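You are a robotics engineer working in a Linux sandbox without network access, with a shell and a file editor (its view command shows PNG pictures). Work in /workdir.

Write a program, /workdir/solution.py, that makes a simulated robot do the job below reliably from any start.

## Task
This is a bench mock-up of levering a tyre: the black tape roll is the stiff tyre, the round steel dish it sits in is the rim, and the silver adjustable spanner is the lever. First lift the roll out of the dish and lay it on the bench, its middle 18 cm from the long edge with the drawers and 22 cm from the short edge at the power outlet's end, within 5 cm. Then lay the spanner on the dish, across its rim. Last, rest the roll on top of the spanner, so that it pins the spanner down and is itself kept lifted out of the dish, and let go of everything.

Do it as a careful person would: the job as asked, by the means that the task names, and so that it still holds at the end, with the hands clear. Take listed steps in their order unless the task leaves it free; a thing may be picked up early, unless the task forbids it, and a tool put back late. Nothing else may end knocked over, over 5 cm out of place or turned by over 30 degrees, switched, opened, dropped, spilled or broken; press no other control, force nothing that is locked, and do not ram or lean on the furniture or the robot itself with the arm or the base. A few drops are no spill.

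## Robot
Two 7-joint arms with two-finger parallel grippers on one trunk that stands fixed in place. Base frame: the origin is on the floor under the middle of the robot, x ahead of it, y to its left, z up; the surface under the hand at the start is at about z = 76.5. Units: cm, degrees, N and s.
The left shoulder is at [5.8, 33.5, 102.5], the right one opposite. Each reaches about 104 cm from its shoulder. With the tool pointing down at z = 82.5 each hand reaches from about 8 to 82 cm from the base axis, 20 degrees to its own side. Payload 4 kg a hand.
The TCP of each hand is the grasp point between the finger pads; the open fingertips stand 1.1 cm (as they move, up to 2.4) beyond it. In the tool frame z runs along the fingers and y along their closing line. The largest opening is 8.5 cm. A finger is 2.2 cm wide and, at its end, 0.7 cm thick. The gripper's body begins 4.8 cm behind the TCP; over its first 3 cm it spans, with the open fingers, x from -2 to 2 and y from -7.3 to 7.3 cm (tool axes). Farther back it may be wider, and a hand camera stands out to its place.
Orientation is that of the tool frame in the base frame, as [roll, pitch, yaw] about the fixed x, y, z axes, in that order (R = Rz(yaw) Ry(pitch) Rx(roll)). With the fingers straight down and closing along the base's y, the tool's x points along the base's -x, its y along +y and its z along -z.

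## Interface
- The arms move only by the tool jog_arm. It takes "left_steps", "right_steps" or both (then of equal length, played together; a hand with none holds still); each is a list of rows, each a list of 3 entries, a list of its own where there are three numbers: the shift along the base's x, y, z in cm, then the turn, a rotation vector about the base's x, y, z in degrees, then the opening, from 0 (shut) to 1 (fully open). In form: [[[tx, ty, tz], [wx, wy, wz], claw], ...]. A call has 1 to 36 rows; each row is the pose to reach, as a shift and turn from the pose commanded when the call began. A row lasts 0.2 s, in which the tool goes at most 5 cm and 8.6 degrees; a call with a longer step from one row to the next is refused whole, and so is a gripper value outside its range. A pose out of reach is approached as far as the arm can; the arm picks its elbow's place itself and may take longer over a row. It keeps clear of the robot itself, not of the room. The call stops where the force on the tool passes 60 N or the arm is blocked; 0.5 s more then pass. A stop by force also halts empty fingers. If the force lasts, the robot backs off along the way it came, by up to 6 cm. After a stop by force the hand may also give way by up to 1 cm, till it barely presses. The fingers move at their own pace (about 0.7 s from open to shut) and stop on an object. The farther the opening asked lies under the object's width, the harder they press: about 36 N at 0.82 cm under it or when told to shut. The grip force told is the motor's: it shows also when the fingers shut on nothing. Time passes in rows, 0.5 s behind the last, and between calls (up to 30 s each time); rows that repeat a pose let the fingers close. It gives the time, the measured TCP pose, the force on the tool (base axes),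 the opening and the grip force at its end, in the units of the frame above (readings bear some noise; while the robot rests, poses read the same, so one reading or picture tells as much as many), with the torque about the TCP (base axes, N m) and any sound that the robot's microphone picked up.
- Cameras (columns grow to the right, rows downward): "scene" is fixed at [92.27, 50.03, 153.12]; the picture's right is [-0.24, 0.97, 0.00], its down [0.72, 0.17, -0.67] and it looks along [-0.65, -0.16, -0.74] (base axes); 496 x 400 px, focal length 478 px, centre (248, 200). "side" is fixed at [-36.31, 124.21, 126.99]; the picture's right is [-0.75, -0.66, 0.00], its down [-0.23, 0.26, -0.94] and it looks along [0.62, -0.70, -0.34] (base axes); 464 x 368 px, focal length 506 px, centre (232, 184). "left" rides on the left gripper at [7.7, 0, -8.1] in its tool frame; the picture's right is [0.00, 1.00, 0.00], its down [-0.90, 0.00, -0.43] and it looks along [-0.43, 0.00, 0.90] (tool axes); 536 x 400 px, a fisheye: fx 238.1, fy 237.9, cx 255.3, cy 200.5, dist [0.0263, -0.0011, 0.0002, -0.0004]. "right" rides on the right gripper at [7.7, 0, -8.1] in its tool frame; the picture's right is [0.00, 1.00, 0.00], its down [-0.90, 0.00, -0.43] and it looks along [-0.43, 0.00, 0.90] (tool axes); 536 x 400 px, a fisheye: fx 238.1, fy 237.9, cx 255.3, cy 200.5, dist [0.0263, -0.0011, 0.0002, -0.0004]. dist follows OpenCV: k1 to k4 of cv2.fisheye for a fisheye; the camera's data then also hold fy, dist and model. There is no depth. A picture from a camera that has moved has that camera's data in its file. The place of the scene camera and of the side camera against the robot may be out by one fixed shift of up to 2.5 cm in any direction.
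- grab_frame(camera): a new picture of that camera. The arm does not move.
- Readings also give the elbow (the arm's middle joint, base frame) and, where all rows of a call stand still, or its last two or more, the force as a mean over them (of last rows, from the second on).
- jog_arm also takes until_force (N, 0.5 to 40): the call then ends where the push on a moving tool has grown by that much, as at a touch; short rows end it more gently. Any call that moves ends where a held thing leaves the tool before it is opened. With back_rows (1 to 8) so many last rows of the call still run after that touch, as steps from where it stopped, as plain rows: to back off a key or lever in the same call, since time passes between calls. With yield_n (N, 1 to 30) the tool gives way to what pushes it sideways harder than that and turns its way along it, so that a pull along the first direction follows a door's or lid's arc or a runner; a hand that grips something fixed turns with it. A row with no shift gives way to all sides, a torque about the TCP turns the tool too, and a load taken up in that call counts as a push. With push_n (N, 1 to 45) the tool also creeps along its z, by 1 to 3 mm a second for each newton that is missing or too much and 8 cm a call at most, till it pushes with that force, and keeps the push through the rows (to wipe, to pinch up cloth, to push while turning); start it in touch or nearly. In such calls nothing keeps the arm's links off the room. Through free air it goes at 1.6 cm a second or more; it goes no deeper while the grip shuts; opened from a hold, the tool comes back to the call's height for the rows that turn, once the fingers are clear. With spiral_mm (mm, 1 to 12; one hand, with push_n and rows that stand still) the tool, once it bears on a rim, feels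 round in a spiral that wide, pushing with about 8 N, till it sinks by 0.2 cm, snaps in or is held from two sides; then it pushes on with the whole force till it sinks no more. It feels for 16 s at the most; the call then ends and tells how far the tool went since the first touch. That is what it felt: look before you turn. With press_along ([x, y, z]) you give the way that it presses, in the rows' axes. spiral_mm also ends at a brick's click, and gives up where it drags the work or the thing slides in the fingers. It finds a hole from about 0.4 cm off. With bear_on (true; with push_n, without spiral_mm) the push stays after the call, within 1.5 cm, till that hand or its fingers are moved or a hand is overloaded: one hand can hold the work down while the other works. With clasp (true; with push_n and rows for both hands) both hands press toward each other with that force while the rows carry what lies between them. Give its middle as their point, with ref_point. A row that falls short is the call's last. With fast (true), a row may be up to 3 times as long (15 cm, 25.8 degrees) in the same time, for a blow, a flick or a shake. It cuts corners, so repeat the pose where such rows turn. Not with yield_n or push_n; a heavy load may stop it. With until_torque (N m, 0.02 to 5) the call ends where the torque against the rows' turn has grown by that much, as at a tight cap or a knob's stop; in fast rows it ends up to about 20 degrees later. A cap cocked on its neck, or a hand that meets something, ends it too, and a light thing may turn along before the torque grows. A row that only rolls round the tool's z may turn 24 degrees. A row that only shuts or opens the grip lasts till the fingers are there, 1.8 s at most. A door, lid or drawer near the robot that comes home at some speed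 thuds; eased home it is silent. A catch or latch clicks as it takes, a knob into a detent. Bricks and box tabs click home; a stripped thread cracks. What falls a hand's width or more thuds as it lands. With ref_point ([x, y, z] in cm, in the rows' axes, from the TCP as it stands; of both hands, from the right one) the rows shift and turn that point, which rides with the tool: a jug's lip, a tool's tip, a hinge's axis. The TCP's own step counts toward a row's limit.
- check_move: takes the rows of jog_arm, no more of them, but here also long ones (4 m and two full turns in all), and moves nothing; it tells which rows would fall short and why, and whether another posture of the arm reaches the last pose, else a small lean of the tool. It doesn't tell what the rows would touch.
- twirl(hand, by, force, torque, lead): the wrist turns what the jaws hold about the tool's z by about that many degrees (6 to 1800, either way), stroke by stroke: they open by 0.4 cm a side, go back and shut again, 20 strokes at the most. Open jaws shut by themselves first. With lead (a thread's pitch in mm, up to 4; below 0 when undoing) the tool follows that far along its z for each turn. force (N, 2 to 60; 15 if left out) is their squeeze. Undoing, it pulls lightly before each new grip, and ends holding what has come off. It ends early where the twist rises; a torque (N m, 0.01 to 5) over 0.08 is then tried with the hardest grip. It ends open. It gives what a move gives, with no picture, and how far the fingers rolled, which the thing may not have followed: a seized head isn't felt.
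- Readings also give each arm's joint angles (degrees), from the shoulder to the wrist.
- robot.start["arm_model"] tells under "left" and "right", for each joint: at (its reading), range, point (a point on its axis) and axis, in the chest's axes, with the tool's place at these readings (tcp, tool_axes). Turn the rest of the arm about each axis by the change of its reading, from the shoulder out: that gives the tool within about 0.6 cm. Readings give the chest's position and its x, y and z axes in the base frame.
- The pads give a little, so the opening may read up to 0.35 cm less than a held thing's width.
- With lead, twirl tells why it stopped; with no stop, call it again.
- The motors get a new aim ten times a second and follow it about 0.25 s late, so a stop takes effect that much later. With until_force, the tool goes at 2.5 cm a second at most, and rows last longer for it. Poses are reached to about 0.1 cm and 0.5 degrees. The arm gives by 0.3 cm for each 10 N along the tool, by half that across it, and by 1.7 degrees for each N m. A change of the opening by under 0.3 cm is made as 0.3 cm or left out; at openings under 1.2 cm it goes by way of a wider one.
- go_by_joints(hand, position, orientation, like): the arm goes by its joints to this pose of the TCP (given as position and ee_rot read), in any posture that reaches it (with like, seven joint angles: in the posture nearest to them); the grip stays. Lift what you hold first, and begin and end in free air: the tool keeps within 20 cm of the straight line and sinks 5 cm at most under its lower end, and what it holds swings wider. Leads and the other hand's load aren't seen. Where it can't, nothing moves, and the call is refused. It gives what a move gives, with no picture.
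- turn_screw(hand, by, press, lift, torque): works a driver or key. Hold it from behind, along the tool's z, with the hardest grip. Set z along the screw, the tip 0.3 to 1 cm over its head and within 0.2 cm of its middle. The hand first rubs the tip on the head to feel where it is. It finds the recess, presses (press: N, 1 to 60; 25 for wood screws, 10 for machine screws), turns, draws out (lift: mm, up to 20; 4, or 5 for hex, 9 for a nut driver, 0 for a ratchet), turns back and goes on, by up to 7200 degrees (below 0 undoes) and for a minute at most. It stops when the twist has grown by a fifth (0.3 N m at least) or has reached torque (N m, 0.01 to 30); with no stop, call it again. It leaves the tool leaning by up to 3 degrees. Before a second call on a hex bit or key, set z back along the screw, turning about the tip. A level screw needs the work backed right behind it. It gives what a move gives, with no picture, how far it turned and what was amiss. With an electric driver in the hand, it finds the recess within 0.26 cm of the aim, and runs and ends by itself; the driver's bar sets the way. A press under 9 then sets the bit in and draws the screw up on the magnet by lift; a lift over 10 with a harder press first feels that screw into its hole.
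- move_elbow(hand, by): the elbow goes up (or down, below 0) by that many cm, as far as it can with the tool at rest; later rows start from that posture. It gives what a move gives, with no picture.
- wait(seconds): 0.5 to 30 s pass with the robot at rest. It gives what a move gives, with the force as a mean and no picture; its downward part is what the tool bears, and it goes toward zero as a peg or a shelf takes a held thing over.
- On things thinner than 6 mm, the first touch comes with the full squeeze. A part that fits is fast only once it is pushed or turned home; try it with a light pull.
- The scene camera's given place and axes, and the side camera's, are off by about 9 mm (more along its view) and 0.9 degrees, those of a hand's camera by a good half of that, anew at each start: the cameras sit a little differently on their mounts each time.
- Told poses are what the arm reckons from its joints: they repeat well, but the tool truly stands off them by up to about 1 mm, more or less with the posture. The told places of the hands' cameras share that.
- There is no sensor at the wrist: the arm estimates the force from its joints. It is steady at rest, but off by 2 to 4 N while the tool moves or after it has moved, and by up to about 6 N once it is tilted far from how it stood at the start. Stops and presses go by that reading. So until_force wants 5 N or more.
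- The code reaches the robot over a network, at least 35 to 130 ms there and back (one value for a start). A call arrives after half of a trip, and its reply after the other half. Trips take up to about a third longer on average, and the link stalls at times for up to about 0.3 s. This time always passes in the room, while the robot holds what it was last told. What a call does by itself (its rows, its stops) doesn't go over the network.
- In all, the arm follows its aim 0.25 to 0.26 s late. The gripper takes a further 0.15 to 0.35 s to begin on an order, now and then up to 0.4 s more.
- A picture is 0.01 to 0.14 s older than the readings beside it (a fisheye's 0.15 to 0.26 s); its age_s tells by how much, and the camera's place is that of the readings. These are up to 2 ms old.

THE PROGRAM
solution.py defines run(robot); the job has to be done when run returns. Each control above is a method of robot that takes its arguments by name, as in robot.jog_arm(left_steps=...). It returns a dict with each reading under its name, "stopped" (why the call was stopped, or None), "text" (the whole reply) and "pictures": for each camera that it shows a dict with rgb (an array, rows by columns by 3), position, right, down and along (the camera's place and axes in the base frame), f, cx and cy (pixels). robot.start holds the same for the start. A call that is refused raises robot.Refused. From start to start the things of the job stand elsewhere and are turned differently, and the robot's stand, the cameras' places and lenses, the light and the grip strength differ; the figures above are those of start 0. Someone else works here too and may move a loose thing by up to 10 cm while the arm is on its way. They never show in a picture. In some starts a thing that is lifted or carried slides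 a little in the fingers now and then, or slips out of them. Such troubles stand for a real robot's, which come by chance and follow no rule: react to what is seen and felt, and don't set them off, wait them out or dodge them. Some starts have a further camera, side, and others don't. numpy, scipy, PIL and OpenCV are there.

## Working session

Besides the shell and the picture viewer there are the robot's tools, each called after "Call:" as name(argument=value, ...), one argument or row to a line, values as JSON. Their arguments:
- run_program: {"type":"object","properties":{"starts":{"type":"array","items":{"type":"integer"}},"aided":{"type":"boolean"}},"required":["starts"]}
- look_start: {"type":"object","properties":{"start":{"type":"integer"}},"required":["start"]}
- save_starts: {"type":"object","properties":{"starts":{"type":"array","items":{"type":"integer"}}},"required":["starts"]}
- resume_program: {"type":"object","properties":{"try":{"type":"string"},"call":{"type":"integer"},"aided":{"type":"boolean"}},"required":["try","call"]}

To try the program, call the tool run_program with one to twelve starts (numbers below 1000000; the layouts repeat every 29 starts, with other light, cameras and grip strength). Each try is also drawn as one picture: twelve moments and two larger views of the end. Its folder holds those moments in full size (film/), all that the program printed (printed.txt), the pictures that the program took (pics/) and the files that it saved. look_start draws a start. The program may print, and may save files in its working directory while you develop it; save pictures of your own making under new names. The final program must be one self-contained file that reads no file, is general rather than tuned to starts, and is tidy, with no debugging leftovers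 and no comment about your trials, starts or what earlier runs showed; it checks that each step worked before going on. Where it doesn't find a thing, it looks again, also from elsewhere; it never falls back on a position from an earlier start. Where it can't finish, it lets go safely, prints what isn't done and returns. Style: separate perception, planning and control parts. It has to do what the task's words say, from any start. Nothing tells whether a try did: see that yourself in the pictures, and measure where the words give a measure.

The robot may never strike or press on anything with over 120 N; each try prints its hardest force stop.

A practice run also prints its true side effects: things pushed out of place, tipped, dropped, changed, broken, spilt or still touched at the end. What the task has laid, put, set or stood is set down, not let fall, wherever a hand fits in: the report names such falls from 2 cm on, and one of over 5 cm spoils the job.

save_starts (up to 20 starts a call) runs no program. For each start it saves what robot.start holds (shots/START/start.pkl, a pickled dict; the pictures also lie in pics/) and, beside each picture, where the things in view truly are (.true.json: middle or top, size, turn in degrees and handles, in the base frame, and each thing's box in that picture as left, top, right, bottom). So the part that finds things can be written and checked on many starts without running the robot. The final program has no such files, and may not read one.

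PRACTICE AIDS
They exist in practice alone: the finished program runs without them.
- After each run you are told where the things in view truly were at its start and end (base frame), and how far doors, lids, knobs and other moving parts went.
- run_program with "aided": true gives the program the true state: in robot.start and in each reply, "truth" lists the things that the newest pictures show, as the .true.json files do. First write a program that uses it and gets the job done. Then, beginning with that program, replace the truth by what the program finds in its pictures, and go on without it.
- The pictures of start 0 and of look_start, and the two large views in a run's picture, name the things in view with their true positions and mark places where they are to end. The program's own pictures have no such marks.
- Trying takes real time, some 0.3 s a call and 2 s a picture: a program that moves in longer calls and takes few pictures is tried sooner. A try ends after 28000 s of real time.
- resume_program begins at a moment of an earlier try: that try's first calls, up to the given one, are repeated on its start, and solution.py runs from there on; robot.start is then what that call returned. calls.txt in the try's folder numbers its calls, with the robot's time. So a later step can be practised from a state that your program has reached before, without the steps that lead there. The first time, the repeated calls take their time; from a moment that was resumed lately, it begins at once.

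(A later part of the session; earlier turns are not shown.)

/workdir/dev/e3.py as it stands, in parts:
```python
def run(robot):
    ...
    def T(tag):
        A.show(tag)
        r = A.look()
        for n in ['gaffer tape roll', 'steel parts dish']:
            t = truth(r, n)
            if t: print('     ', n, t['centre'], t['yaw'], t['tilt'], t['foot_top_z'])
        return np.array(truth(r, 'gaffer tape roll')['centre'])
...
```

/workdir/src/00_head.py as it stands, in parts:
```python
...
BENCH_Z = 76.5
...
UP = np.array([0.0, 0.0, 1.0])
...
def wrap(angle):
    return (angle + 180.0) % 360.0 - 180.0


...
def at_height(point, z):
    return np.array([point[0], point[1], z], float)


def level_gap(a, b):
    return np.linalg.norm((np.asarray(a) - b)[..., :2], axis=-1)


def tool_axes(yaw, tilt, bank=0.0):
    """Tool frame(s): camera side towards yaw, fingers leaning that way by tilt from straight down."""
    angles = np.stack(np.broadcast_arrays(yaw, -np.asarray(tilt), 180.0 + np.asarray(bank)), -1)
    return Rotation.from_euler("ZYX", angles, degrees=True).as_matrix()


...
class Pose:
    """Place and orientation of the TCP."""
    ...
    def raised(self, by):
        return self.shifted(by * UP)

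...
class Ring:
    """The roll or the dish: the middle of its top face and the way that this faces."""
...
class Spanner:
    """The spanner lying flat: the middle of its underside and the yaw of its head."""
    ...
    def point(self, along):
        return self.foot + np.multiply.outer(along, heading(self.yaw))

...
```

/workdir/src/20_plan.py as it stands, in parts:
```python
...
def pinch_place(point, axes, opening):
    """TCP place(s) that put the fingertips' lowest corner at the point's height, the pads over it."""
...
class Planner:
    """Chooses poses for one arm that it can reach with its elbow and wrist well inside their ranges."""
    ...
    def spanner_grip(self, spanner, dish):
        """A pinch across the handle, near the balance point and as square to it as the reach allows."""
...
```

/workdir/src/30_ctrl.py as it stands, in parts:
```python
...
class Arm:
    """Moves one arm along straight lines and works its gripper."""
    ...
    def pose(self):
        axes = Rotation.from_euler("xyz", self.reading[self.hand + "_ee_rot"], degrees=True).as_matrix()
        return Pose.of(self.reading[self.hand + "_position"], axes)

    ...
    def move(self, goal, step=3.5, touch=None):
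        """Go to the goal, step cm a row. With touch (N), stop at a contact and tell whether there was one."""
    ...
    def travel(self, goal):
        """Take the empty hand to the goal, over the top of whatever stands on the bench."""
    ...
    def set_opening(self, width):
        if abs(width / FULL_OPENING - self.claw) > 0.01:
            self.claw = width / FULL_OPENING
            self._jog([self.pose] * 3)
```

```bash
cd /workdir; c(){ grep -v "^left_\|^chest\|^right_\|^left joints" | sed 's/ q \[[^]]*\]//; s/np.float64//g' | cut -c1-210; }; for s in 24 17 37; do echo == $s; tail -n 40 runs/012_start$s/trace.txt | c | tail -n 7; done; for s in 7 43 52 57 20; do echo == $s; grep "^spanin\|^spangrip\|^spanlift\|^spanlaid\|^offset" runs/012_start$s/trace.txt | c | sed 's/ R .* S / S /; s/ D .*//'; done; grep -h "REFUSED" runs/012*/trace.txt | cut -c1-200 | head
```

```text
== 24
spanpre t89 [86.71 36.71 83.26] y54.8 t34.0 w 8.47 R [47.6, -10.7, 77.7] 0 S [87.0, 35.8, 77.3] 82.0 0 D [65.0, 2.8, 78.6]
False
spanin t94 [86.78 36.64 79.28] y54.8 t34.0 w 5.48 R [47.6, -10.7, 77.7] 0 S [87.0, 35.8, 77.3] 82.0 0 D [65.0, 2.8, 78.6]
spangrip t96 [86.83 36.62 79.63] y54.9 t34.2 w 2.23 R [47.6, -10.7, 77.7] 0 S [86.6, 35.8, 77.3] 64.0 1 D [65.0, 2.8, 78.6]
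SETBACK the arm stopped in row 4 (left hand): the held thing left the tool time_s: 96.7
stopped in row 4 (left hand): the held thing left the tool; the commanded pose is now the measured one
fail t97 [86.8  36.62 82.23] y54.8 t34.0 w 0.0 R [47.6, -10.7, 77.7] 0 S [85.8, 36.5, 77.3] 60.0 0 D [65.0, 2.8, 78.6]
== 17
False
spanin t91 [87.25 32.03 79.34] y20.8 t23.1 w 5.52 R [58.0, -14.1, 77.7] 0 S [86.3, 31.7, 77.3] 21.0 0 D [75.7, -0.7, 78.6]
spangrip t93 [87.26 32.04 79.53] y21.2 t23.2 w 2.25 R [58.0, -14.1, 77.7] 0 S [86.4, 31.7, 77.3] 21.0 0 D [75.7, -0.7, 78.6]
spanlift t96 [87.23 32.09 84.8 ] y21.2 t23.1 w 2.08 R [58.0, -14.1, 77.7] 0 S [86.4, 31.8, 82.3] 21.0 1 D [75.7, -0.7, 78.6]
SETBACK the arm stopped in row 26 (left hand): the held thing left the tool time_s: 101.0
stopped in row 26 (left hand): the held thing left the tool; the commanded pose is now the measured one
fail t101 [76.06 -0.92 85.47] y-26.3 t22.8 w 0.0 R [58.0, -14.1, 77.7] 0 S [75.4, 0.1, 81.4] -26.0 0 D [75.7, -0.7, 78.6]
== 37
spanpre t91 [65.78 15.09 83.11] y51.2 t6.2 w 8.51 R [50.9, -14.2, 77.7] 0 S [66.9, 16.4, 77.3] -129.0 0 D [68.6, -0.7, 78.6]
False
spanin t95 [65.87 15.11 79.19] y50.8 t6.2 w 5.52 R [50.9, -14.2, 77.7] 0 S [66.9, 16.4, 77.3] -129.0 0 D [68.6, -0.7, 78.6]
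spangrip t97 [65.87 15.16 79.21] y50.7 t5.9 w 2.44 R [50.9, -14.2, 77.7] 0 S [66.8, 16.5, 77.3] -129.0 0 D [68.6, -0.7, 78.6]
SETBACK the arm stopped in row 9 (left hand): the held thing left the tool time_s: 99.5
stopped in row 9 (left hand): the held thing left the tool; the commanded pose is now the measured one
fail t100 [65.93 15.11 84.71] y50.7 t5.9 w 0.0 R [50.9, -14.2, 77.7] 0 S [67.7, 15.3, 77.3] -122.0 0 D [68.6, -0.7, 78.6]
== 7
spanin t94 [86.09 21.1  79.21] y41.7 t35.0 w 5.47 S [87.2, 23.0, 77.3] -111.0 0
spangrip t96 [86.2  21.12 79.54] y42.2 t35.2 w 2.35 S [87.5, 22.8, 77.3] -127.0 1
spanlift t99 [86.12 21.1  84.67] y42.0 t34.8 w 2.31 S [87.4, 22.8, 82.4] -129.0 2
spanlaid t116 [61.51 -1.9  92.45] y-32.4 t20.3 w 8.53 S [65.6, -4.4, 81.4] 156.0 0
offset ((0.5381200574364605), (0.020659230009379692))
== 43
spanin t93 [83.75 13.18 79.29] y39.1 t35.9 w 5.53 S [83.6, 12.4, 77.3] 60.0 0
spangrip t94 [83.76 13.15 79.59] y39.1 t36.1 w 2.17 S [83.5, 12.6, 77.3] 46.0 2
spanlift t97 [83.74 13.16 84.75] y39.1 t35.9 w 2.07 S [83.4, 12.7, 82.4] 42.0 5
spanlaid t112 [68.41 -2.02 92.46] y-29.8 t20.1 w 8.51 S [71.7, -3.9, 81.4] -26.0 0
offset ((0.49102896255638245), (-0.09428975517412311))
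== 52
spanin t92 [94.67 23.24 79.17] y22.2 t44.2 w 5.52 S [94.4, 22.7, 77.3] 40.0 0
spangrip t94 [94.72 23.28 79.34] y22.2 t43.9 w 2.28 S [94.2, 22.9, 77.3] 27.0 1
spanlift t96 [94.69 23.29 84.59] y22.1 t43.8 w 2.28 S [94.2, 22.9, 82.5] 27.0 1
spanlaid t114 [65.03 -5.44 92.36] y-33.2 t20.0 w 8.51 S [68.2, -7.5, 81.4] -29.0 0
offset ((0.5342717776189654), (0.06748086869528926))
== 57
spanin t95 [87.58 26.78 79.16] y-57.0 t41.9 w 5.52 S [88.4, 24.5, 77.3] 102.0 0
spangrip t97 [87.53 26.76 79.31] y-57.3 t42.0 w 2.35 S [88.7, 24.6, 77.3] 115.0 0
spanlift t100 [87.54 26.78 84.63] y-57.0 t41.9 w 2.33 S [88.7, 24.7, 82.6] 117.0 1
spanlaid t118 [65.03 -5.45 92.46] y-33.1 t20.0 w 8.52 S [69.0, -8.1, 81.4] 140.0 0
offset ((0.4992540601535572), (0.027301710938926187))
== 20
spanin t121 [27.03 66.81 79.08] y100.2 t-0.3 w 5.52 S [27.3, 65.3, 77.3] 100.0 0
spangrip t123 [27.03 66.81 79.09] y100.2 t-0.3 w 2.49 S [27.4, 65.3, 77.3] 100.0 0
spanlift t125 [27.03 66.83 84.59] y100.2 t-0.3 w 2.49 S [27.3, 65.3, 82.7] 100.0 0
spanlaid t142 [39.81 41.99 92.54] y13.9 t19.8 w 8.51 S [44.0, 43.0, 81.4] 14.0 1
offset ((0.6063696253255664), (-0.04812356473219998))
```

```bash
cd /workdir; cat > dev/j2.py <<'E'
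import builtins
_f = open('trace.txt', 'w')
def print(*a): builtins.print(*a, file=_f, flush=True)
def truth(r, name):
    for x in r.get('truth') or []:
        if x['name'] == name: return x
def run(robot):
    arm = Arm(robot, 'left')
    P = np.array([45., 56, 0])
    def span():
        t = truth(robot.grab_frame(camera='left'), 'adjustable spanner')
        return Spanner(np.array(t['centre']) - 0.8 * UP, t['yaw']), t
    arm.travel(Pose(at_height([40, 57], 90), 34, 0)); arm.set_opening(2.4)
    for tilt in (0, 15, 30, 45):
        ax = tool_axes(120, tilt); g = Pose(pinch_place(at_height([31, 52], BENCH_Z), ax, 2.4), 120, tilt)
        arm.travel(g.raised(3)); arm.move(g.raised(0.6), step=0.5); f0 = arm.reading['left_force'][2]
        out = []
        for dz in (0.2, 0.0, -0.2, -0.4, -0.6):
            arm.move(g.raised(dz), step=0.1); out.append((round(arm.pose.at[2] - g.at[2], 2), round(arm.reading['left_force'][2] - f0, 1)))
        print('tilt', tilt, out); arm.move(g.raised(3))
    arm.set_opening(4.5)
    for tilt, along, hs in ((0, 1.5, (0.1, 0.4, 0.6, 0.8, 1.0)), (0, -1, (0.1, 0.5, 0.7)), (0, -5, (0.1, 0.5)), (0, 2.4, (0.1,)), (35, 1.5, (0.2, 0.0, -0.15)), (35, -1, (0.2, 0))):
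        for h in hs:
            s, _ = span(); ax = tool_axes(s.yaw + 180, tilt)
            g = Pose(pinch_place(at_height(s.point(along), BENCH_Z + h), ax, 2.3), s.yaw + 180, tilt)
            if level_gap(arm.pose.at, g.at) > 0.8 or abs(arm.pose.tilt - tilt) > 2: arm.travel(g.raised(3))
            arm.move(g, step=0.4); z0 = arm.pose.at[2]; f0 = arm.reading['left_force'][2]
            arm.set_opening(0); w0 = arm.opening; arm.reading = robot.wait(seconds=2)
            print(tilt, along, h, 'dz0 %.2f' % (z0 - g.at[2]), 'w', w0, arm.opening, 'rise %.2f' % (arm.pose.at[2] - z0), 'F %.1f' % (arm.reading['left_force'][2] - f0), span()[1]['centre'])
            arm.set_opening(4.5)
    arm.move(arm.pose.raised(10))
E
cat src/00_head.py src/20_plan.py src/30_ctrl.py dev/j2.py > solution.py
```

```text
(no output)
```

Call:
run_program(
  starts=[0],
  aided=true,
)

```text
start 0: the program ran to its end; ended at 221 s after 142 calls; force stops 0; side effects: none; picture: runs/013_start0/film.png
truly, at the start (base frame, cm): gaffer tape roll middle [44.0, 43.0, 79.1], turned -90.0 degrees; workbench front top [36.0, 69.0, 76.5], turned -90.0 degrees; adjustable spanner middle [38.1, 66.9, 77.3], turned -146.0 degrees; steel parts dish middle [44.0, 43.0, 78.6], turned -90.0 degrees; medium lag bolt middle [57.0, 52.7, 77.3], turned -90.0 degrees; short lag bolt middle [61.5, 54.2, 77.3], turned -90.0 degrees; grey thermometer trigger middle [54.9, 78.7, 78.6], slid to -0.0 (shut 0.0, open 0.7); infrared thermometer middle [56.1, 77.2, 78.6], turned 180.0 degrees; impact socket middle [68.0, 68.0, 78.4], turned -90.0 degrees; impact socket middle [66.5, 74.0, 78.5], turned -90.0 degrees; flat washer middle [68.5, 48.0, 76.6], turned -90.0 degrees;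 middle bench drawer middle [38.2, 69.5, 65.5], slid to 0.0 (shut 0.0, open 32.0); flat washer middle [69.3, 43.8, 76.6], turned -90.0 degrees; wood chip middle [74.0, 66.5, 76.6], turned 53.0 degrees; flat washer middle [68.5, 39.6, 76.6], turned -90.0 degrees; wood chip middle [75.0, 80.0, 77.8], turned 50.0 degrees
truly, at the end (base frame, cm): gaffer tape roll middle [44.0, 43.0, 79.1], turned -90.0 degrees; workbench front top [36.0, 69.0, 76.5], turned -90.0 degrees; adjustable spanner middle [37.6, 67.7, 77.3], turned -145.0 degrees; steel parts dish middle [44.0, 43.0, 78.6], turned -90.0 degrees; grey thermometer trigger middle [54.9, 78.7, 78.6], slid to -0.0 (shut 0.0, open 0.7); middle bench drawer middle [38.2, 69.5, 65.5], slid to 0.0 (shut 0.0, open 32.0); infrared thermometer middle [56.1, 77.2, 78.6], turned 180.0 degrees; medium lag bolt middle [57.0, 52.7, 77.3], turned -90.0 degrees; short lag bolt middle [61.5, 54.2, 77.3], turned -90.0 degrees; impact socket middle [66.5, 74.0, 78.5], turned -90.0 degrees; impact socket middle [68.0, 68.0, 78.4], turned -90.0 degrees; wood chip middle [74.0, 66.5, 76.6], turned 53.0 degrees; flat washer middle [68.5, 48.0, 76.6], turned -90.0 degrees; bench brush middle [57.6, 103.5, 79.1], turned -86.0 degrees; wood chip middle [69.0, 89.0, 76.6], turned -40.0 degrees; wood chip middle [75.0, 80.0, 77.8], turned 50.0 degrees
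truly, parts that move: grey thermometer trigger slides from 0 (shut) to 7 (open) mm: -0 at the start, -0 to -0 on the way, -0 at the end; middle bench drawer slides from 0 (shut) to 320 (open) mm: 0 at the start, 0 to 0 on the way, 0 at the end; right bench drawer slides from 0 (shut) to 320 (open) mm: 0 at the start, 0 to 0 on the way, 0 at the end
```

```bash
cd /workdir; cat runs/013*/trace.txt | sed 's/np.float64//g'
```

```text
tilt 0 [((0.19), -1.5), ((0.06), 2.0), ((0.04), 6.9), ((0.01), 17.1), ((0.03), 31.2)]
tilt 15 [((0.21), 2.6), ((0.04), 1.0), ((0.03), 6.2), ((0.02), 16.7), ((0.01), 35.3)]
tilt 30 [((0.21), 1.4), ((0.02), 1.9), ((0.01), 8.8), ((0.01), 20.7), ((0.0), 37.4)]
tilt 45 [((0.17), 1.5), ((0.06), 1.2), ((0.05), 9.2), ((0.05), 20.4), ((0.03), 39.9)]
0 1.5 0.1 dz0 0.02 w 2.44 2.44 rise 0.02 F -0.1 [38.1, 67.0, 77.3]
0 1.5 0.4 dz0 0.01 w 2.44 2.44 rise 0.00 F 0.8 [38.1, 67.0, 77.3]
0 1.5 0.6 dz0 -0.03 w 2.44 2.44 rise 0.00 F 0.9 [38.1, 67.0, 77.3]
0 1.5 0.8 dz0 0.03 w 0.0 0.0 rise 0.23 F 4.1 [38.0, 67.2, 77.3]
0 1.5 1.0 dz0 -0.27 w 2.49 2.49 rise 0.01 F 0.5 [38.0, 67.2, 77.3]
0 -1 0.1 dz0 -0.05 w 2.13 2.13 rise 0.00 F 0.4 [37.9, 67.2, 77.3]
0 -1 0.5 dz0 -0.02 w 2.13 2.13 rise -0.01 F 0.1 [37.9, 67.2, 77.3]
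0 -1 0.7 dz0 0.00 w 2.04 2.04 rise 0.01 F -0.4 [37.9, 67.3, 77.3]
0 -5 0.1 dz0 0.03 w 2.21 2.21 rise 0.01 F 1.1 [37.9, 67.3, 77.3]
0 -5 0.5 dz0 0.00 w 2.21 2.21 rise 0.02 F 0.7 [37.9, 67.3, 77.3]
0 2.4 0.1 dz0 0.02 w 2.72 2.72 rise 0.02 F 0.1 [37.9, 67.3, 77.3]
35 1.5 0.2 dz0 -0.01 w 2.35 2.35 rise 0.02 F -0.4 [37.9, 67.3, 77.3]
35 1.5 0.0 dz0 0.02 w 2.41 2.41 rise 0.00 F -0.2 [37.8, 67.4, 77.3]
35 1.5 -0.15 dz0 -0.01 w 2.41 2.41 rise 0.17 F 4.7 [37.8, 67.5, 77.3]
35 -1 0.2 dz0 -0.01 w 2.13 2.13 rise 0.01 F -0.1 [37.7, 67.6, 77.3]
35 -1 0 dz0 0.03 w 2.13 2.13 rise 0.01 F 0.9 [37.6, 67.7, 77.3]
```

```bash
cd /workdir; cat > dev/j3.py <<'E'
import builtins
_f = open('trace.txt', 'w')
def print(*a): builtins.print(*a, file=_f, flush=True)
def truth(r, name):
    for x in r.get('truth') or []:
        if x['name'] == name: return x
def run(robot):
    arm = Arm(robot, 'left'); pl = Planner(arm.shoulder)
    def span():
        t = truth(robot.grab_frame(camera='left'), 'adjustable spanner')
        return Spanner(np.array(t['centre']) - 0.8 * UP, t['yaw']), t
    t = truth(robot.start, 'adjustable spanner'); s = Spanner(np.array(t['centre']) - 0.8 * UP, t['yaw'])
    g = pl.spanner_grip(s, Ring(np.array(truth(robot.start, 'steel parts dish')['centre']) + 2.1 * UP, UP))
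    arm.travel(g.raised(4)); arm.set_opening(5.5); yaw, tilt = g.yaw, g.tilt
    for along, h, w in [(1.5, 0.2, 0), (1.5, 0.05, 0), (0.3, 0.05, 0), (-0.7, 0.05, 0), (-0.7, 0.2, 0), (-2, 0.05, 0), (0.3, 0.05, 1.7), (1.5, 0.2, 1.9), (1.5, 0.2, 0), (0.3, 0.05, 0)]:
        s, _ = span(); ax = tool_axes(yaw, tilt)
        g = Pose(pinch_place(at_height(s.point(along), BENCH_Z + h), ax, 2.3), yaw, tilt)
        try:
            arm.move(g.raised(1.6), step=1); arm.move(g, step=0.4); z0 = arm.pose.at[2]; f0 = arm.reading['left_force'][2]
            arm.set_opening(w); w0 = arm.opening; rise = arm.pose.at[2] - z0; F = arm.reading['left_force'][2] - f0; sq = arm.squeeze
            arm.move(g.raised(1.8), step=0.6); w1 = arm.opening; arm.reading = robot.wait(seconds=8); t = span()[1]
            print(along, h, w, 'skew %.0f tilt %.0f' % (wrap(2 * (s.yaw - yaw)) / 2, tilt), 'dz0 %.2f' % (z0 - g.at[2]), 'w', w0, w1, arm.opening, 'sq', sq, 'rise %.2f' % rise, 'F %.1f' % F, 'lag %.1f' % (77.25 + 1.8 - t['centre'][2]), t['tilt'], t['foot_top_z'], t['yaw'] - s.yaw)
            arm.move(g.raised(0.2), step=0.5)
        except Setback as e: print(along, h, w, w0, rise, e)
        arm.set_opening(5.5); arm.move(g.raised(1.8))
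    arm.move(arm.pose.raised(5))
E
cat src/00_head.py src/20_plan.py src/30_ctrl.py dev/j3.py > solution.py
```

```text
(no output)
```

Call:
run_program(
  starts=[17,24],
  aided=true,
)

```text
start 17: the program ran to its end; ended at 195 s after 98 calls; force stops 0; side effects: none; picture: runs/014_start17/film.png
truly, at the start (base frame, cm): gaffer tape roll middle [75.7, -0.7, 79.1], turned -135.0 degrees; workbench front top [88.4, 23.4, 76.5], turned -135.0 degrees; adjustable spanner middle [86.3, 31.7, 77.3], turned 21.0 degrees; steel parts dish middle [75.7, -0.7, 78.6], turned -135.0 degrees
truly, at the end (base frame, cm): gaffer tape roll middle [75.7, -0.7, 79.1], turned -135.0 degrees; workbench front top [88.4, 23.4, 76.5], turned -135.0 degrees; adjustable spanner middle [86.9, 31.5, 77.3], turned 21.0 degrees; steel parts dish middle [75.7, -0.7, 78.6], turned -135.0 degrees; middle bench drawer middle [90.3, 22.2, 65.5], slid to 0.0 (shut 0.0, open 32.0); grey thermometer trigger middle [108.5, 16.9, 78.6], slid to -0.0 (shut 0.0, open 0.7); infrared thermometer middle [108.4, 15.0, 78.6], turned 135.0 degrees; medium lag bolt middle [91.7, -3.0, 77.3], turned -135.0 degrees; impact socket middle [113.5, 5.3, 78.5], turned -135.0 degrees; short lag bolt middle [95.9, -5.2, 77.3], turned -135.0 degrees; bench brush middle [128.1, 32.5, 79.1], turned -131.0 degrees; impact socket middle [110.3, 0.0, 78.4], turned -135.0 degrees; left bench drawer middle [119.8, 51.7, 65.5], slid to 0.0 (shut 0.0, open 32.0)
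truly, parts that move: middle bench drawer slides from 0 (shut) to 320 (open) mm: 0 at the start, 0 to 0 on the way, 0 at the end; grey thermometer trigger slides from 0 (shut) to 7 (open) mm: -0 at the start, -0 to -0 on the way, -0 at the end; left bench drawer slides from 0 (shut) to 320 (open) mm: 0 at the start, 0 to 0 on the way, 0 at the end

start 24: the program ran to its end; ended at 193 s after 98 calls; force stops 0; side effects: none; picture: runs/014_start24/film.png
truly, at the start (base frame, cm): gaffer tape roll middle [65.1, 2.8, 79.1], turned -135.0 degrees; workbench front top [77.8, 26.9, 76.5], turned -135.0 degrees; adjustable spanner middle [87.0, 35.8, 77.3], turned 82.0 degrees; steel parts dish middle [65.1, 2.8, 78.6], turned -135.0 degrees; battery charger plug middle [69.5, -53.9, 82.9], turned -135.0 degrees; battery charger cord middle [69.1, -48.5, 77.3]; battery charger middle [71.4, -34.6, 81.8], turned -135.0 degrees
truly, at the end (base frame, cm): gaffer tape roll middle [65.1, 2.8, 79.1], turned -135.0 degrees; workbench front top [77.8, 26.9, 76.5], turned -135.0 degrees; adjustable spanner middle [87.0, 36.0, 77.3], turned 55.0 degrees; steel parts dish middle [65.1, 2.8, 78.6], turned -135.0 degrees; grey thermometer trigger middle [97.9, 20.4, 78.6], slid to -0.0 (shut 0.0, open 0.7); infrared thermometer middle [97.8, 18.5, 78.6], turned 135.0 degrees; bench brush middle [117.5, 36.0, 79.1], turned -131.0 degrees; battery charger plug middle [69.5, -53.9, 82.9], turned -135.0 degrees; impact socket middle [102.9, 8.9, 78.5], turned -135.0 degrees; wood chip middle [115.3, 17.7, 76.6], turned -85.0 degrees; impact socket middle [99.7, 3.6, 78.4], turned -135.0 degrees; battery charger cord middle [69.1, -48.5, 77.3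]; medium lag bolt middle [81.1, 0.5, 77.3], turned -135.0 degrees; short lag bolt middle [85.3, -1.6, 77.3], turned -135.0 degrees; wood chip middle [113.1, 7.1, 77.8], turned 5.0 degrees; wood chip middle [102.9, -1.7, 76.6], turned 8.0 degrees
truly, parts that move: grey thermometer trigger slides from 0 (shut) to 7 (open) mm: -0 at the start, -0 to -0 on the way, -0 at the end; middle bench drawer slides from 0 (shut) to 320 (open) mm: 0 at the start, 0 to 0 on the way, 0 at the end
```

```bash
cd /workdir; cat runs/014*/trace.txt | sed 's/np.float64//g'
```

```text
1.5 0.2 0 2.21 0.25 the arm stopped in row 5 (left hand): the held thing left the tool
1.5 0.05 0 skew -1 tilt 23 dz0 0.01 w 2.39 2.08 2.08 sq 36.2 rise 0.17 F 2.2 lag 0.8 1 [77.4, 79.2] 0.0
0.3 0.05 0 skew -1 tilt 23 dz0 -0.05 w 2.12 2.12 2.12 sq 35.4 rise 0.18 F 2.0 lag 0.3 1 [77.9, 79.6] 1.0
-0.7 0.05 0 2.12 0.1700000000000017 the arm stopped in row 5 (left hand): the held thing left the tool
-0.7 0.2 0 skew 0 tilt 23 dz0 -0.00 w 2.12 2.12 2.12 sq 36.2 rise 0.02 F 0.2 lag 0.0 1 [78.1, 79.9] 0.0
-2 0.05 0 skew 0 tilt 23 dz0 -0.05 w 2.12 2.12 2.12 sq 36.4 rise 0.18 F 1.7 lag 0.3 0 [77.9, 79.6] 0.0
0.3 0.05 1.7 skew 0 tilt 23 dz0 -0.03 w 2.12 2.08 2.08 sq 21.2 rise 0.13 F 2.1 lag 0.2 2 [77.7, 80.0] 0.0
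1.5 0.2 1.9 skew 0 tilt 23 dz0 -0.03 w 2.39 2.08 2.08 sq 21.4 rise 0.10 F 1.5 lag 0.5 7 [76.4, 80.7] 0.0
1.5 0.2 0 skew 0 tilt 23 dz0 -0.04 w 2.25 2.08 2.08 sq 36.0 rise 0.30 F 2.1 lag 0.6 0 [77.6, 79.2] 0.0
0.3 0.05 0 skew 0 tilt 23 dz0 0.01 w 2.12 2.12 2.12 sq 35.4 rise 0.09 F 1.9 lag 0.2 0 [78.0, 79.6] 0.0
1.5 0.2 0 2.2 0.3499999999999943 the arm stopped in row 5 (left hand): the held thing left the tool
1.5 0.05 0 skew 4 tilt 34 dz0 -0.03 w 2.35 2.35 2.35 sq 23.7 rise 0.07 F 1.2 lag 0.1 0 [78.1, 79.8] 0.0
0.3 0.05 0 skew 3 tilt 34 dz0 -0.01 w 2.12 2.12 2.12 sq 23.5 rise 0.09 F 1.5 lag 0.1 1 [77.9, 79.8] -1.0
-0.7 0.05 0 skew 1 tilt 34 dz0 -0.09 w 2.12 2.12 2.12 sq 24.3 rise 0.09 F 0.8 lag 0.0 1 [78.0, 80.0] 0.0
-0.7 0.2 0 skew 1 tilt 34 dz0 0.05 w 2.12 2.12 2.12 sq 23.4 rise 0.01 F -1.1 lag 0.1 1 [78.0, 79.9] 0.0
-2 0.05 0 skew 1 tilt 34 dz0 -0.05 w 2.12 2.12 2.12 sq 23.5 rise 0.07 F -0.8 lag 0.2 5 [77.1, 80.4] -1.0
0.3 0.05 1.7 skew 0 tilt 34 dz0 0.02 w 2.09 2.09 2.09 sq 18.9 rise -0.01 F -0.1 lag 0.0 0 [78.2, 79.9] 0.0
1.5 0.2 1.9 skew 0 tilt 34 dz0 -0.03 w 2.32 2.32 2.32 sq 17.8 rise 0.03 F -0.3 lag -0.0 1 [78.2, 79.9] 0.0
1.5 0.2 0 2.29 0.04000000000000625 the arm stopped in row 5 (left hand): the held thing left the tool
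0.3 0.05 0 skew 0 tilt 34 dz0 -0.04 w 2.09 2.09 2.09 sq 23.9 rise 0.04 F 0.2 lag 0.0 0 [78.2, 79.8] 0.0
```

```bash
cd /workdir && ls && cat src/00_head.py src/20_plan.py src/30_ctrl.py
```

```text
dev
mont.py
pics
runs
shots
solution.py
src
start0
summ.py
t.py
v
zoom.py
"""Lift the tape roll out of the dish, lay the spanner across the dish, rest the roll on the spanner.

Parts: known shapes, geometry, perception, planning, control, and the job that ties them together.
Units are cm, degrees and N; places are in the robot's base frame.
"""
import itertools
import math
from dataclasses import dataclass, replace

import cv2
import numpy as np
from scipy.optimize import least_squares, minimize
from scipy.spatial.transform import Rotation

# ======================================================================================
# Known shapes
# ======================================================================================

BENCH_Z = 76.5
REST_FROM_FRONT, REST_FROM_END = 18.0, 22.0     # where the roll is to be laid on the bench

ROLL_OUTER, ROLL_INNER, ROLL_HEIGHT = 5.6, 3.8, 2.4
ROLL_GRIP_RADIUS, ROLL_GRIP_WIDTH = 4.62, 1.96  # middle and width of the wall between flat pads

DISH_RADIUS, DISH_HEIGHT, DISH_FLOOR = 7.6, 4.2, 1.4
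DISH_SLACK = 0.57                               # how far a centred roll can slide in the dish

SPANNER_HALF_LENGTH, HEAD_HEIGHT, HANDLE_WIDTH = 10.4, 1.5, 2.3
SPANNER_SEAT = 0.5      # the point of the spanner's axis that goes over the dish's middle
SPANNER_SLOPE = 3.0     # the roll's slope when it bridges the thick head and the thin handle

FULL_OPENING = 8.5
WRIST_TO_TCP = 31.0
CAMERA_AT = np.array([7.7, 0.0, -8.1])          # hand camera in the tool frame
CAMERA_PITCH = 25.5                             # it looks straight down at this tilt of the tool

UP = np.array([0.0, 0.0, 1.0])


class Setback(Exception):
    """A step did not work; the job takes a new look and tries again."""


# ======================================================================================
# Geometry
# ======================================================================================

def wrap(angle):
    return (angle + 180.0) % 360.0 - 180.0


def heading(yaw):
    """Level unit vector(s) at this yaw."""
    yaw = np.radians(yaw)
    return np.stack([np.cos(yaw), np.sin(yaw), np.zeros_like(yaw)], -1)


def yaw_of(vector):
    vector = np.asarray(vector)
    return np.degrees(np.arctan2(vector[..., 1], vector[..., 0]))


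def at_height(point, z):
    return np.array([point[0], point[1], z], float)


def level_gap(a, b):
    return np.linalg.norm((np.asarray(a) - b)[..., :2], axis=-1)


def tool_axes(yaw, tilt, bank=0.0):
    """Tool frame(s): camera side towards yaw, fingers leaning that way by tilt from straight down."""
    angles = np.stack(np.broadcast_arrays(yaw, -np.asarray(tilt), 180.0 + np.asarray(bank)), -1)
    return Rotation.from_euler("ZYX", angles, degrees=True).as_matrix()


@dataclass(frozen=True)
class Pose:
    """Place and orientation of the TCP."""
    at: np.ndarray
    yaw: float
    tilt: float
    bank: float = 0.0

    @classmethod
    def of(cls, at, axes):
        yaw, pitch, bank = Rotation.from_matrix(axes @ np.diag([1.0, -1.0, -1.0])).as_euler("ZYX", degrees=True)
        return cls(np.array(at, float), yaw, -pitch, bank)

    @property
    def axes(self):
        return tool_axes(self.yaw, self.tilt, self.bank)

    def shifted(self, by):
        return replace(self, at=self.at + by)

    def raised(self, by):
        return self.shifted(by * UP)

    def turned(self, about, yaw):
        """The pose after a turn to this yaw round the upright through a point."""
        turn = Rotation.from_euler("z", yaw - self.yaw, degrees=True)
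        return replace(self, at=about + turn.apply(self.at - about), yaw=yaw)


def finger_length(opening):
    """How far the fingertips stand beyond the TCP; they swing out on links as the jaws shut."""
    return math.sqrt(5.715 ** 2 - (opening / 2 - 0.49) ** 2) - 3.33


def hand_outline(opening):
    """Outermost points of the hand in the tool frame: fingertips first (4), then the rest."""
    tip, half = finger_length(opening), opening / 2
    pairs = [(1.1, half + 0.7, tip), (1.1, half + 1.1, tip - 2.0), (1.4, half + 2.0, tip - 4.3),
             (2.0, min(half + 4.5, 7.3), -4.8), (6.0, 2.5, -8.0), (3.3, 3.3, -13.0)]
    points = [(sx * x, sy * y, z) for x, y, z in pairs for sx in (-1, 1) for sy in (-1, 1)]
    return np.array(points + [(10.0, -2.0, -8.0), (10.0, 2.0, -8.0)])


@dataclass(frozen=True)
class Ring:
    """The roll or the dish: the middle of its top face and the way that this faces."""
    top: np.ndarray
    normal: np.ndarray
    score: float = 1.0

    @property
    def lean(self):
        return math.degrees(math.acos(min(1.0, self.normal[2])))


@dataclass(frozen=True)
class Spanner:
    """The spanner lying flat: the middle of its underside and the yaw of its head."""
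    foot: np.ndarray
    yaw: float
    score: float = 1.0

    def point(self, along):
        return self.foot + np.multiply.outer(along, heading(self.yaw))

    def coordinates(self, point):
        """How far a point lies along the spanner's axis and beside it."""
        return (point - self.foot) @ heading(self.yaw), (point - self.foot) @ heading(self.yaw + 90.0)


# ======================================================================================
# Planning
# ======================================================================================

def grid(*ranges):
    """Every combination of the given values, as flat arrays."""
    return [a.ravel() for a in np.meshgrid(*[np.asarray(r, float) for r in ranges], indexing="ij")]


def cheapest(cost, allowed, what):
    if not allowed.any():
        raise Setback(f"no way to reach {what}")
    return int(np.argmin(np.where(allowed, cost, np.inf)))


def pinch_place(point, axes, opening):
    """TCP place(s) that put the fingertips' lowest corner at the point's height, the pads over it."""
    along, across = axes[..., 2], axes[..., 0]
    place = point - along * (finger_length(opening) - 0.5) + across * 0.6 * across[..., 2:]
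    lowest = along[..., 2] * finger_length(opening) - 1.1 * np.abs(across[..., 2])
    place[..., 2] = np.asarray(point)[..., 2] - lowest
    return place


class Linkage:
    """One arm's joints as the robot describes them."""

    def __init__(self, start, hand):
        model = start["arm_model"][hand]
        origin, chest = np.array(start["chest position"]), np.array(start["chest axes"])
        self.at, self.limits = np.array(model["at"]), np.array(model["range"]).T
        self.points = origin + np.array(model["point"]) @ chest
        self.joint_axes = np.array(model["axis"]) @ chest
        self.tcp = origin + np.array(model["tcp"]) @ chest
        self.tool = Rotation.from_euler("xyz", start[hand + "_ee_rot"], degrees=True).as_matrix()
        self.shoulder = self.points[1]

    def tool_at(self, joints):
        turns = Rotation.from_rotvec(self.joint_axes * (joints - self.at)[:, None], degrees=True).as_matrix()
        at, axes = self.tcp, self.tool
        for turn, point in zip(turns[::-1], self.points[::-1]):
            at, axes = point + turn @ (at - point), turn @ axes
        return at, axes

    def posture(self, pose):
        """Joint angles for a pose, with the elbow up."""
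        wanted = pose.axes
        outward = yaw_of(pose.at - WRIST_TO_TCP * wanted[:, 2] - self.shoulder)
        sense = self.joint_axes[0, 2]
        guess = np.array([sense * outward, 35.0, 0.0, 80.0, 0.0, 55.0, sense * wrap(pose.yaw - outward)])

        def misfit(joints):
            at, axes = self.tool_at(joints)
            return np.r_[at - pose.at, 30.0 * (axes - wanted).ravel(), 0.01 * joints[2], 0.004 * joints[4]]

        return least_squares(misfit, np.clip(guess, *(self.limits + [[1], [-1]])), bounds=self.limits).x


class Planner:
    """Chooses poses for one arm that it can reach with its elbow and wrist well inside their ranges."""

    NEAR, FAR = 27.5, 71.3      # shoulder to wrist
    TWIST = 125.0               # of the camera side, from pointing away from the shoulder

    def __init__(self, shoulder):
        self.shoulder = shoulder

    def outward(self, point):
        return yaw_of(point - self.shoulder)

    def stretch(self, at, axes):
        return np.linalg.norm(at - WRIST_TO_TCP * axes[..., 2] - self.shoulder, axis=-1)

    def reaches(self, at, axes, lift=0.0):
        """Whether the poses are within reach, also when raised by lift."""
        wrist = at - WRIST_TO_TCP * axes[..., 2]
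        allowed = np.abs(wrap(yaw_of(axes[..., 0]) - self.outward(wrist))) < self.TWIST
        allowed &= level_gap(wrist, self.shoulder) > 18.0
        for height in {0.0, lift}:
            stretch = self.stretch(at + height * UP, axes)
            allowed &= (stretch > self.NEAR) & (stretch < self.FAR + 0.08 * height)
        return allowed

    def least_tilt(self, point, lift):
        """The least tilt with which the TCP comfortably gets to a point."""
        tilt = np.arange(0.0, 60.0)
        stretch = self.stretch(point + lift * UP, tool_axes(self.outward(point), tilt))
        return tilt[cheapest(tilt, stretch < self.FAR - 1.0, "that far")]

    def view(self, target, distance, yaw=None, slant=0.0):
        """A pose whose camera looks at the target, as nearly from this distance, yaw and slant as can be."""
        yaw = self.outward(target) if yaw is None else yaw
        turn, tilt, extra = grid(np.arange(-180, 180, 5), np.arange(-15, 76, 5), np.arange(-9, 16, 3))
        axes = tool_axes(yaw + turn, tilt)
        sight = tool_axes(yaw + turn, tilt - CAMERA_PITCH + 5.0)[..., 2]
        at = target - sight * (distance + extra)[:, None] - axes @ CAMERA_AT
        lowest = at[:, 2] + (axes[:, 2] @ hand_outline(FULL_OPENING).T).min(-1)
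        cost = (turn / 25) ** 2 + ((tilt - CAMERA_PITCH + 5.0 - slant) / 12) ** 2 + (extra / 4) ** 2
        i = cheapest(cost, self.reaches(at, axes) & (lowest > BENCH_Z + 9.5), "a viewpoint")
        return Pose(at[i], yaw + turn[i], tilt[i])

    def roll_grip(self, roll, dish, destination):
        """A pinch on the roll's wall that can also be set down at the destination.

        Gives the pose and the level direction from the roll's middle to the fingers.
        """
        least = self.least_tilt(at_height(destination, destination[2] + 2.0), 3.0)
        turn, tilt, side = grid(np.arange(-180, 180, 5), least + np.arange(0, 31, 2), (-1, 1))
        yaw = self.outward(roll.top) + turn
        axes, spoke = tool_axes(yaw, tilt), heading(yaw + 90.0 * side)
        in_dish = level_gap(roll.top, dish.top) < 1.5
        point = roll.top + ROLL_GRIP_RADIUS * spoke - (1.7 if in_dish else 2.0) * UP
        at = pinch_place(point, axes, ROLL_GRIP_WIDTH)
        cost = (turn / 45) ** 2 + (tilt / 10) ** 2 + 0.02 * self.stretch(at, axes)
        if in_dish:
            cost += 40.0 * np.maximum((spoke @ (roll.top - dish.top)) - 0.1, 0.0)
        else:
            cost += 3.0 * np.maximum(DISH_RADIUS + 7.0 - level_gap(at, dish.top), 0.0)
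        i = cheapest(cost, self.reaches(at, axes, 6.0), "the roll")
        return Pose(at[i], yaw[i], tilt[i]), spoke[i]

    def spanner_grip(self, spanner, dish):
        """A pinch across the handle, near the balance point and as square to it as the reach allows."""
        least = self.least_tilt(dish.top + 2.5 * UP, 3.0)
        along, flip, skew, tilt = grid(np.arange(-8.5, 1.6, 1.0), (0, 180), np.arange(-48, 49, 3),
                                       np.arange(least, 59, 2))
        yaw = spanner.yaw + flip + skew
        axes = tool_axes(yaw, tilt)
        at = pinch_place(spanner.point(along) + 0.2 * UP, axes, HANDLE_WIDTH)
        outline = at[:, None] + np.einsum("nij,kj->nki", axes, hand_outline(6.0))
        on_dish = (level_gap(outline, dish.top) < DISH_RADIUS + 0.8) & (outline[..., 2] < dish.top[2] + 0.5)
        allowed = self.reaches(at, axes, 6.0) & ~on_dish.any(-1) & (outline[:, 4:, 2].min(-1) > BENCH_Z + 1.2)
        cost = (np.abs(skew) / 4 + ((along - 1.5) / 2.2) ** 2 + (tilt / 22) ** 2 + np.maximum(tilt - 45, 0) / 2
                + (wrap(yaw - self.outward(spanner.foot)) / 100) ** 2)
        i = cheapest(cost, allowed, "the spanner")
        return Pose(at[i], yaw[i], tilt[i])

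    def set_down(self, pose, anchor, target, yaws, lift, what):
        """The pose that brings a point of the held thing to the target, at the first yaw within reach."""
        for yaw in yaws:
            result = pose.turned(anchor, yaw).shifted(target - anchor)
            if self.reaches(result.at, result.axes, lift):
                return result
        raise Setback(f"no way to reach {what}")

    def yaws_near(self, yaw):
        return [yaw + turn for turn in sorted(range(-180, 180, 5), key=abs)]


# ======================================================================================
# Control
# ======================================================================================

class Arm:
    """Moves one arm along straight lines and works its gripper."""

    def __init__(self, robot, hand):
        self.robot, self.hand = robot, hand
        self.reading = robot.start
        self.linkage = Linkage(robot.start, hand)
        self.shoulder = self.linkage.shoulder
        self.claw = min(1.0, self.opening / FULL_OPENING)

    @property
    def pose(self):
        axes = Rotation.from_euler("xyz", self.reading[self.hand + "_ee_rot"], degrees=True).as_matrix()
        return Pose.of(self.reading[self.hand + "_position"], axes)

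    @property
    def opening(self):
        return self.reading[self.hand + "_gripper_width"]

    @property
    def squeeze(self):
        return self.reading[self.hand + "_grasp_force"]

    def _jog(self, poses, **options):
        now = self.pose
        rows = [[(p.at - now.at).tolist(),
                 Rotation.from_matrix(p.axes @ now.axes.T).as_rotvec(degrees=True).tolist(), self.claw]
                for p in poses]
        self.reading = self.robot.jog_arm(**{self.hand + "_steps": rows}, **options)
        return self.reading["stopped"]

    def _line(self, goal, step):
        """Poses from here to the goal; the hand turns the way that keeps its last joint in range."""
        now = self.pose
        turn = wrap(goal.yaw - now.yaw)
        swing = wrap(yaw_of(goal.at - self.shoulder) - yaw_of(now.at - self.shoulder))
        last_joint = self.reading[self.hand + "_joint angles"][6] + swing - turn
        turn += 360.0 * round(last_joint / 360.0)
        change = np.array([turn, goal.tilt - now.tilt, goal.bank - now.bank])
        rows = max(np.linalg.norm(goal.at - now.at) / step, np.linalg.norm(change) / min(7.0, 4.0 * step), 1.0)
        return [Pose(now.at + t * (goal.at - now.at), *([now.yaw, now.tilt, now.bank] + t * change))
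                for t in np.linspace(0.0, 1.0, math.ceil(rows) + 1)[1:]]

    def move(self, goal, step=3.5, touch=None):
        """Go to the goal, step cm a row. With touch (N), stop at a contact and tell whether there was one."""
        poses = self._line(goal, step)
        options = {"until_force": touch} if touch else {}
        while poses:
            count = 34 if abs(poses[-1].yaw - poses[0].yaw) < 150.0 else 20
            part, poses = poses[:count], poses[count:]
            stopped = self._jog(part if poses else part + part[-1:] * 2, **options)
            if stopped and touch and "force" in stopped:
                return True
            if stopped:
                raise Setback(f"the arm {stopped.split(';')[0]}")
        if np.linalg.norm(self.pose.at - goal.at) > 1.5:
            raise Setback("the arm fell short of its aim")
        return False

    def _swing(self, goal):
        """Go by the joints, into the elbow-up posture; along a straight line if the robot refuses that."""
        angles = Rotation.from_matrix(goal.axes).as_euler("xyz", degrees=True)
        try:
            self.reading = self.robot.go_by_joints(
                hand=self.hand, position=goal.at.tolist(), orientation=angles.tolist(),
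                like=self.linkage.posture(goal).tolist())
        except self.robot.Refused as e:
            print('REFUSED', e)
            self.move(goal)
        if self.reading["stopped"]:
            raise Setback(f"the arm {self.reading['stopped'].split(';')[0]}")

    def travel(self, goal):
        """Take the empty hand to the goal, over the top of whatever stands on the bench."""
        safe = BENCH_Z + 13.0
        if level_gap(goal.at, self.pose.at) > 10.0 or abs(wrap(goal.yaw - self.pose.yaw)) > 20.0:
            if self.pose.at[2] < safe - 0.5:
                self.move(self.pose.raised(safe - self.pose.at[2]), step=2.0)
            self._swing(goal.raised(max(safe - goal.at[2], 0.0)))
        elif level_gap(goal.at, self.pose.at) > 1.5 and goal.at[2] < self.pose.at[2] - 1.0:
            self.move(goal.raised(min(self.pose.at[2], safe) - goal.at[2]) if goal.at[2] < safe else goal)
        self.move(goal, step=2.5)

    def set_opening(self, width):
        if abs(width / FULL_OPENING - self.claw) > 0.01:
            self.claw = width / FULL_OPENING
            self._jog([self.pose] * 3)
```

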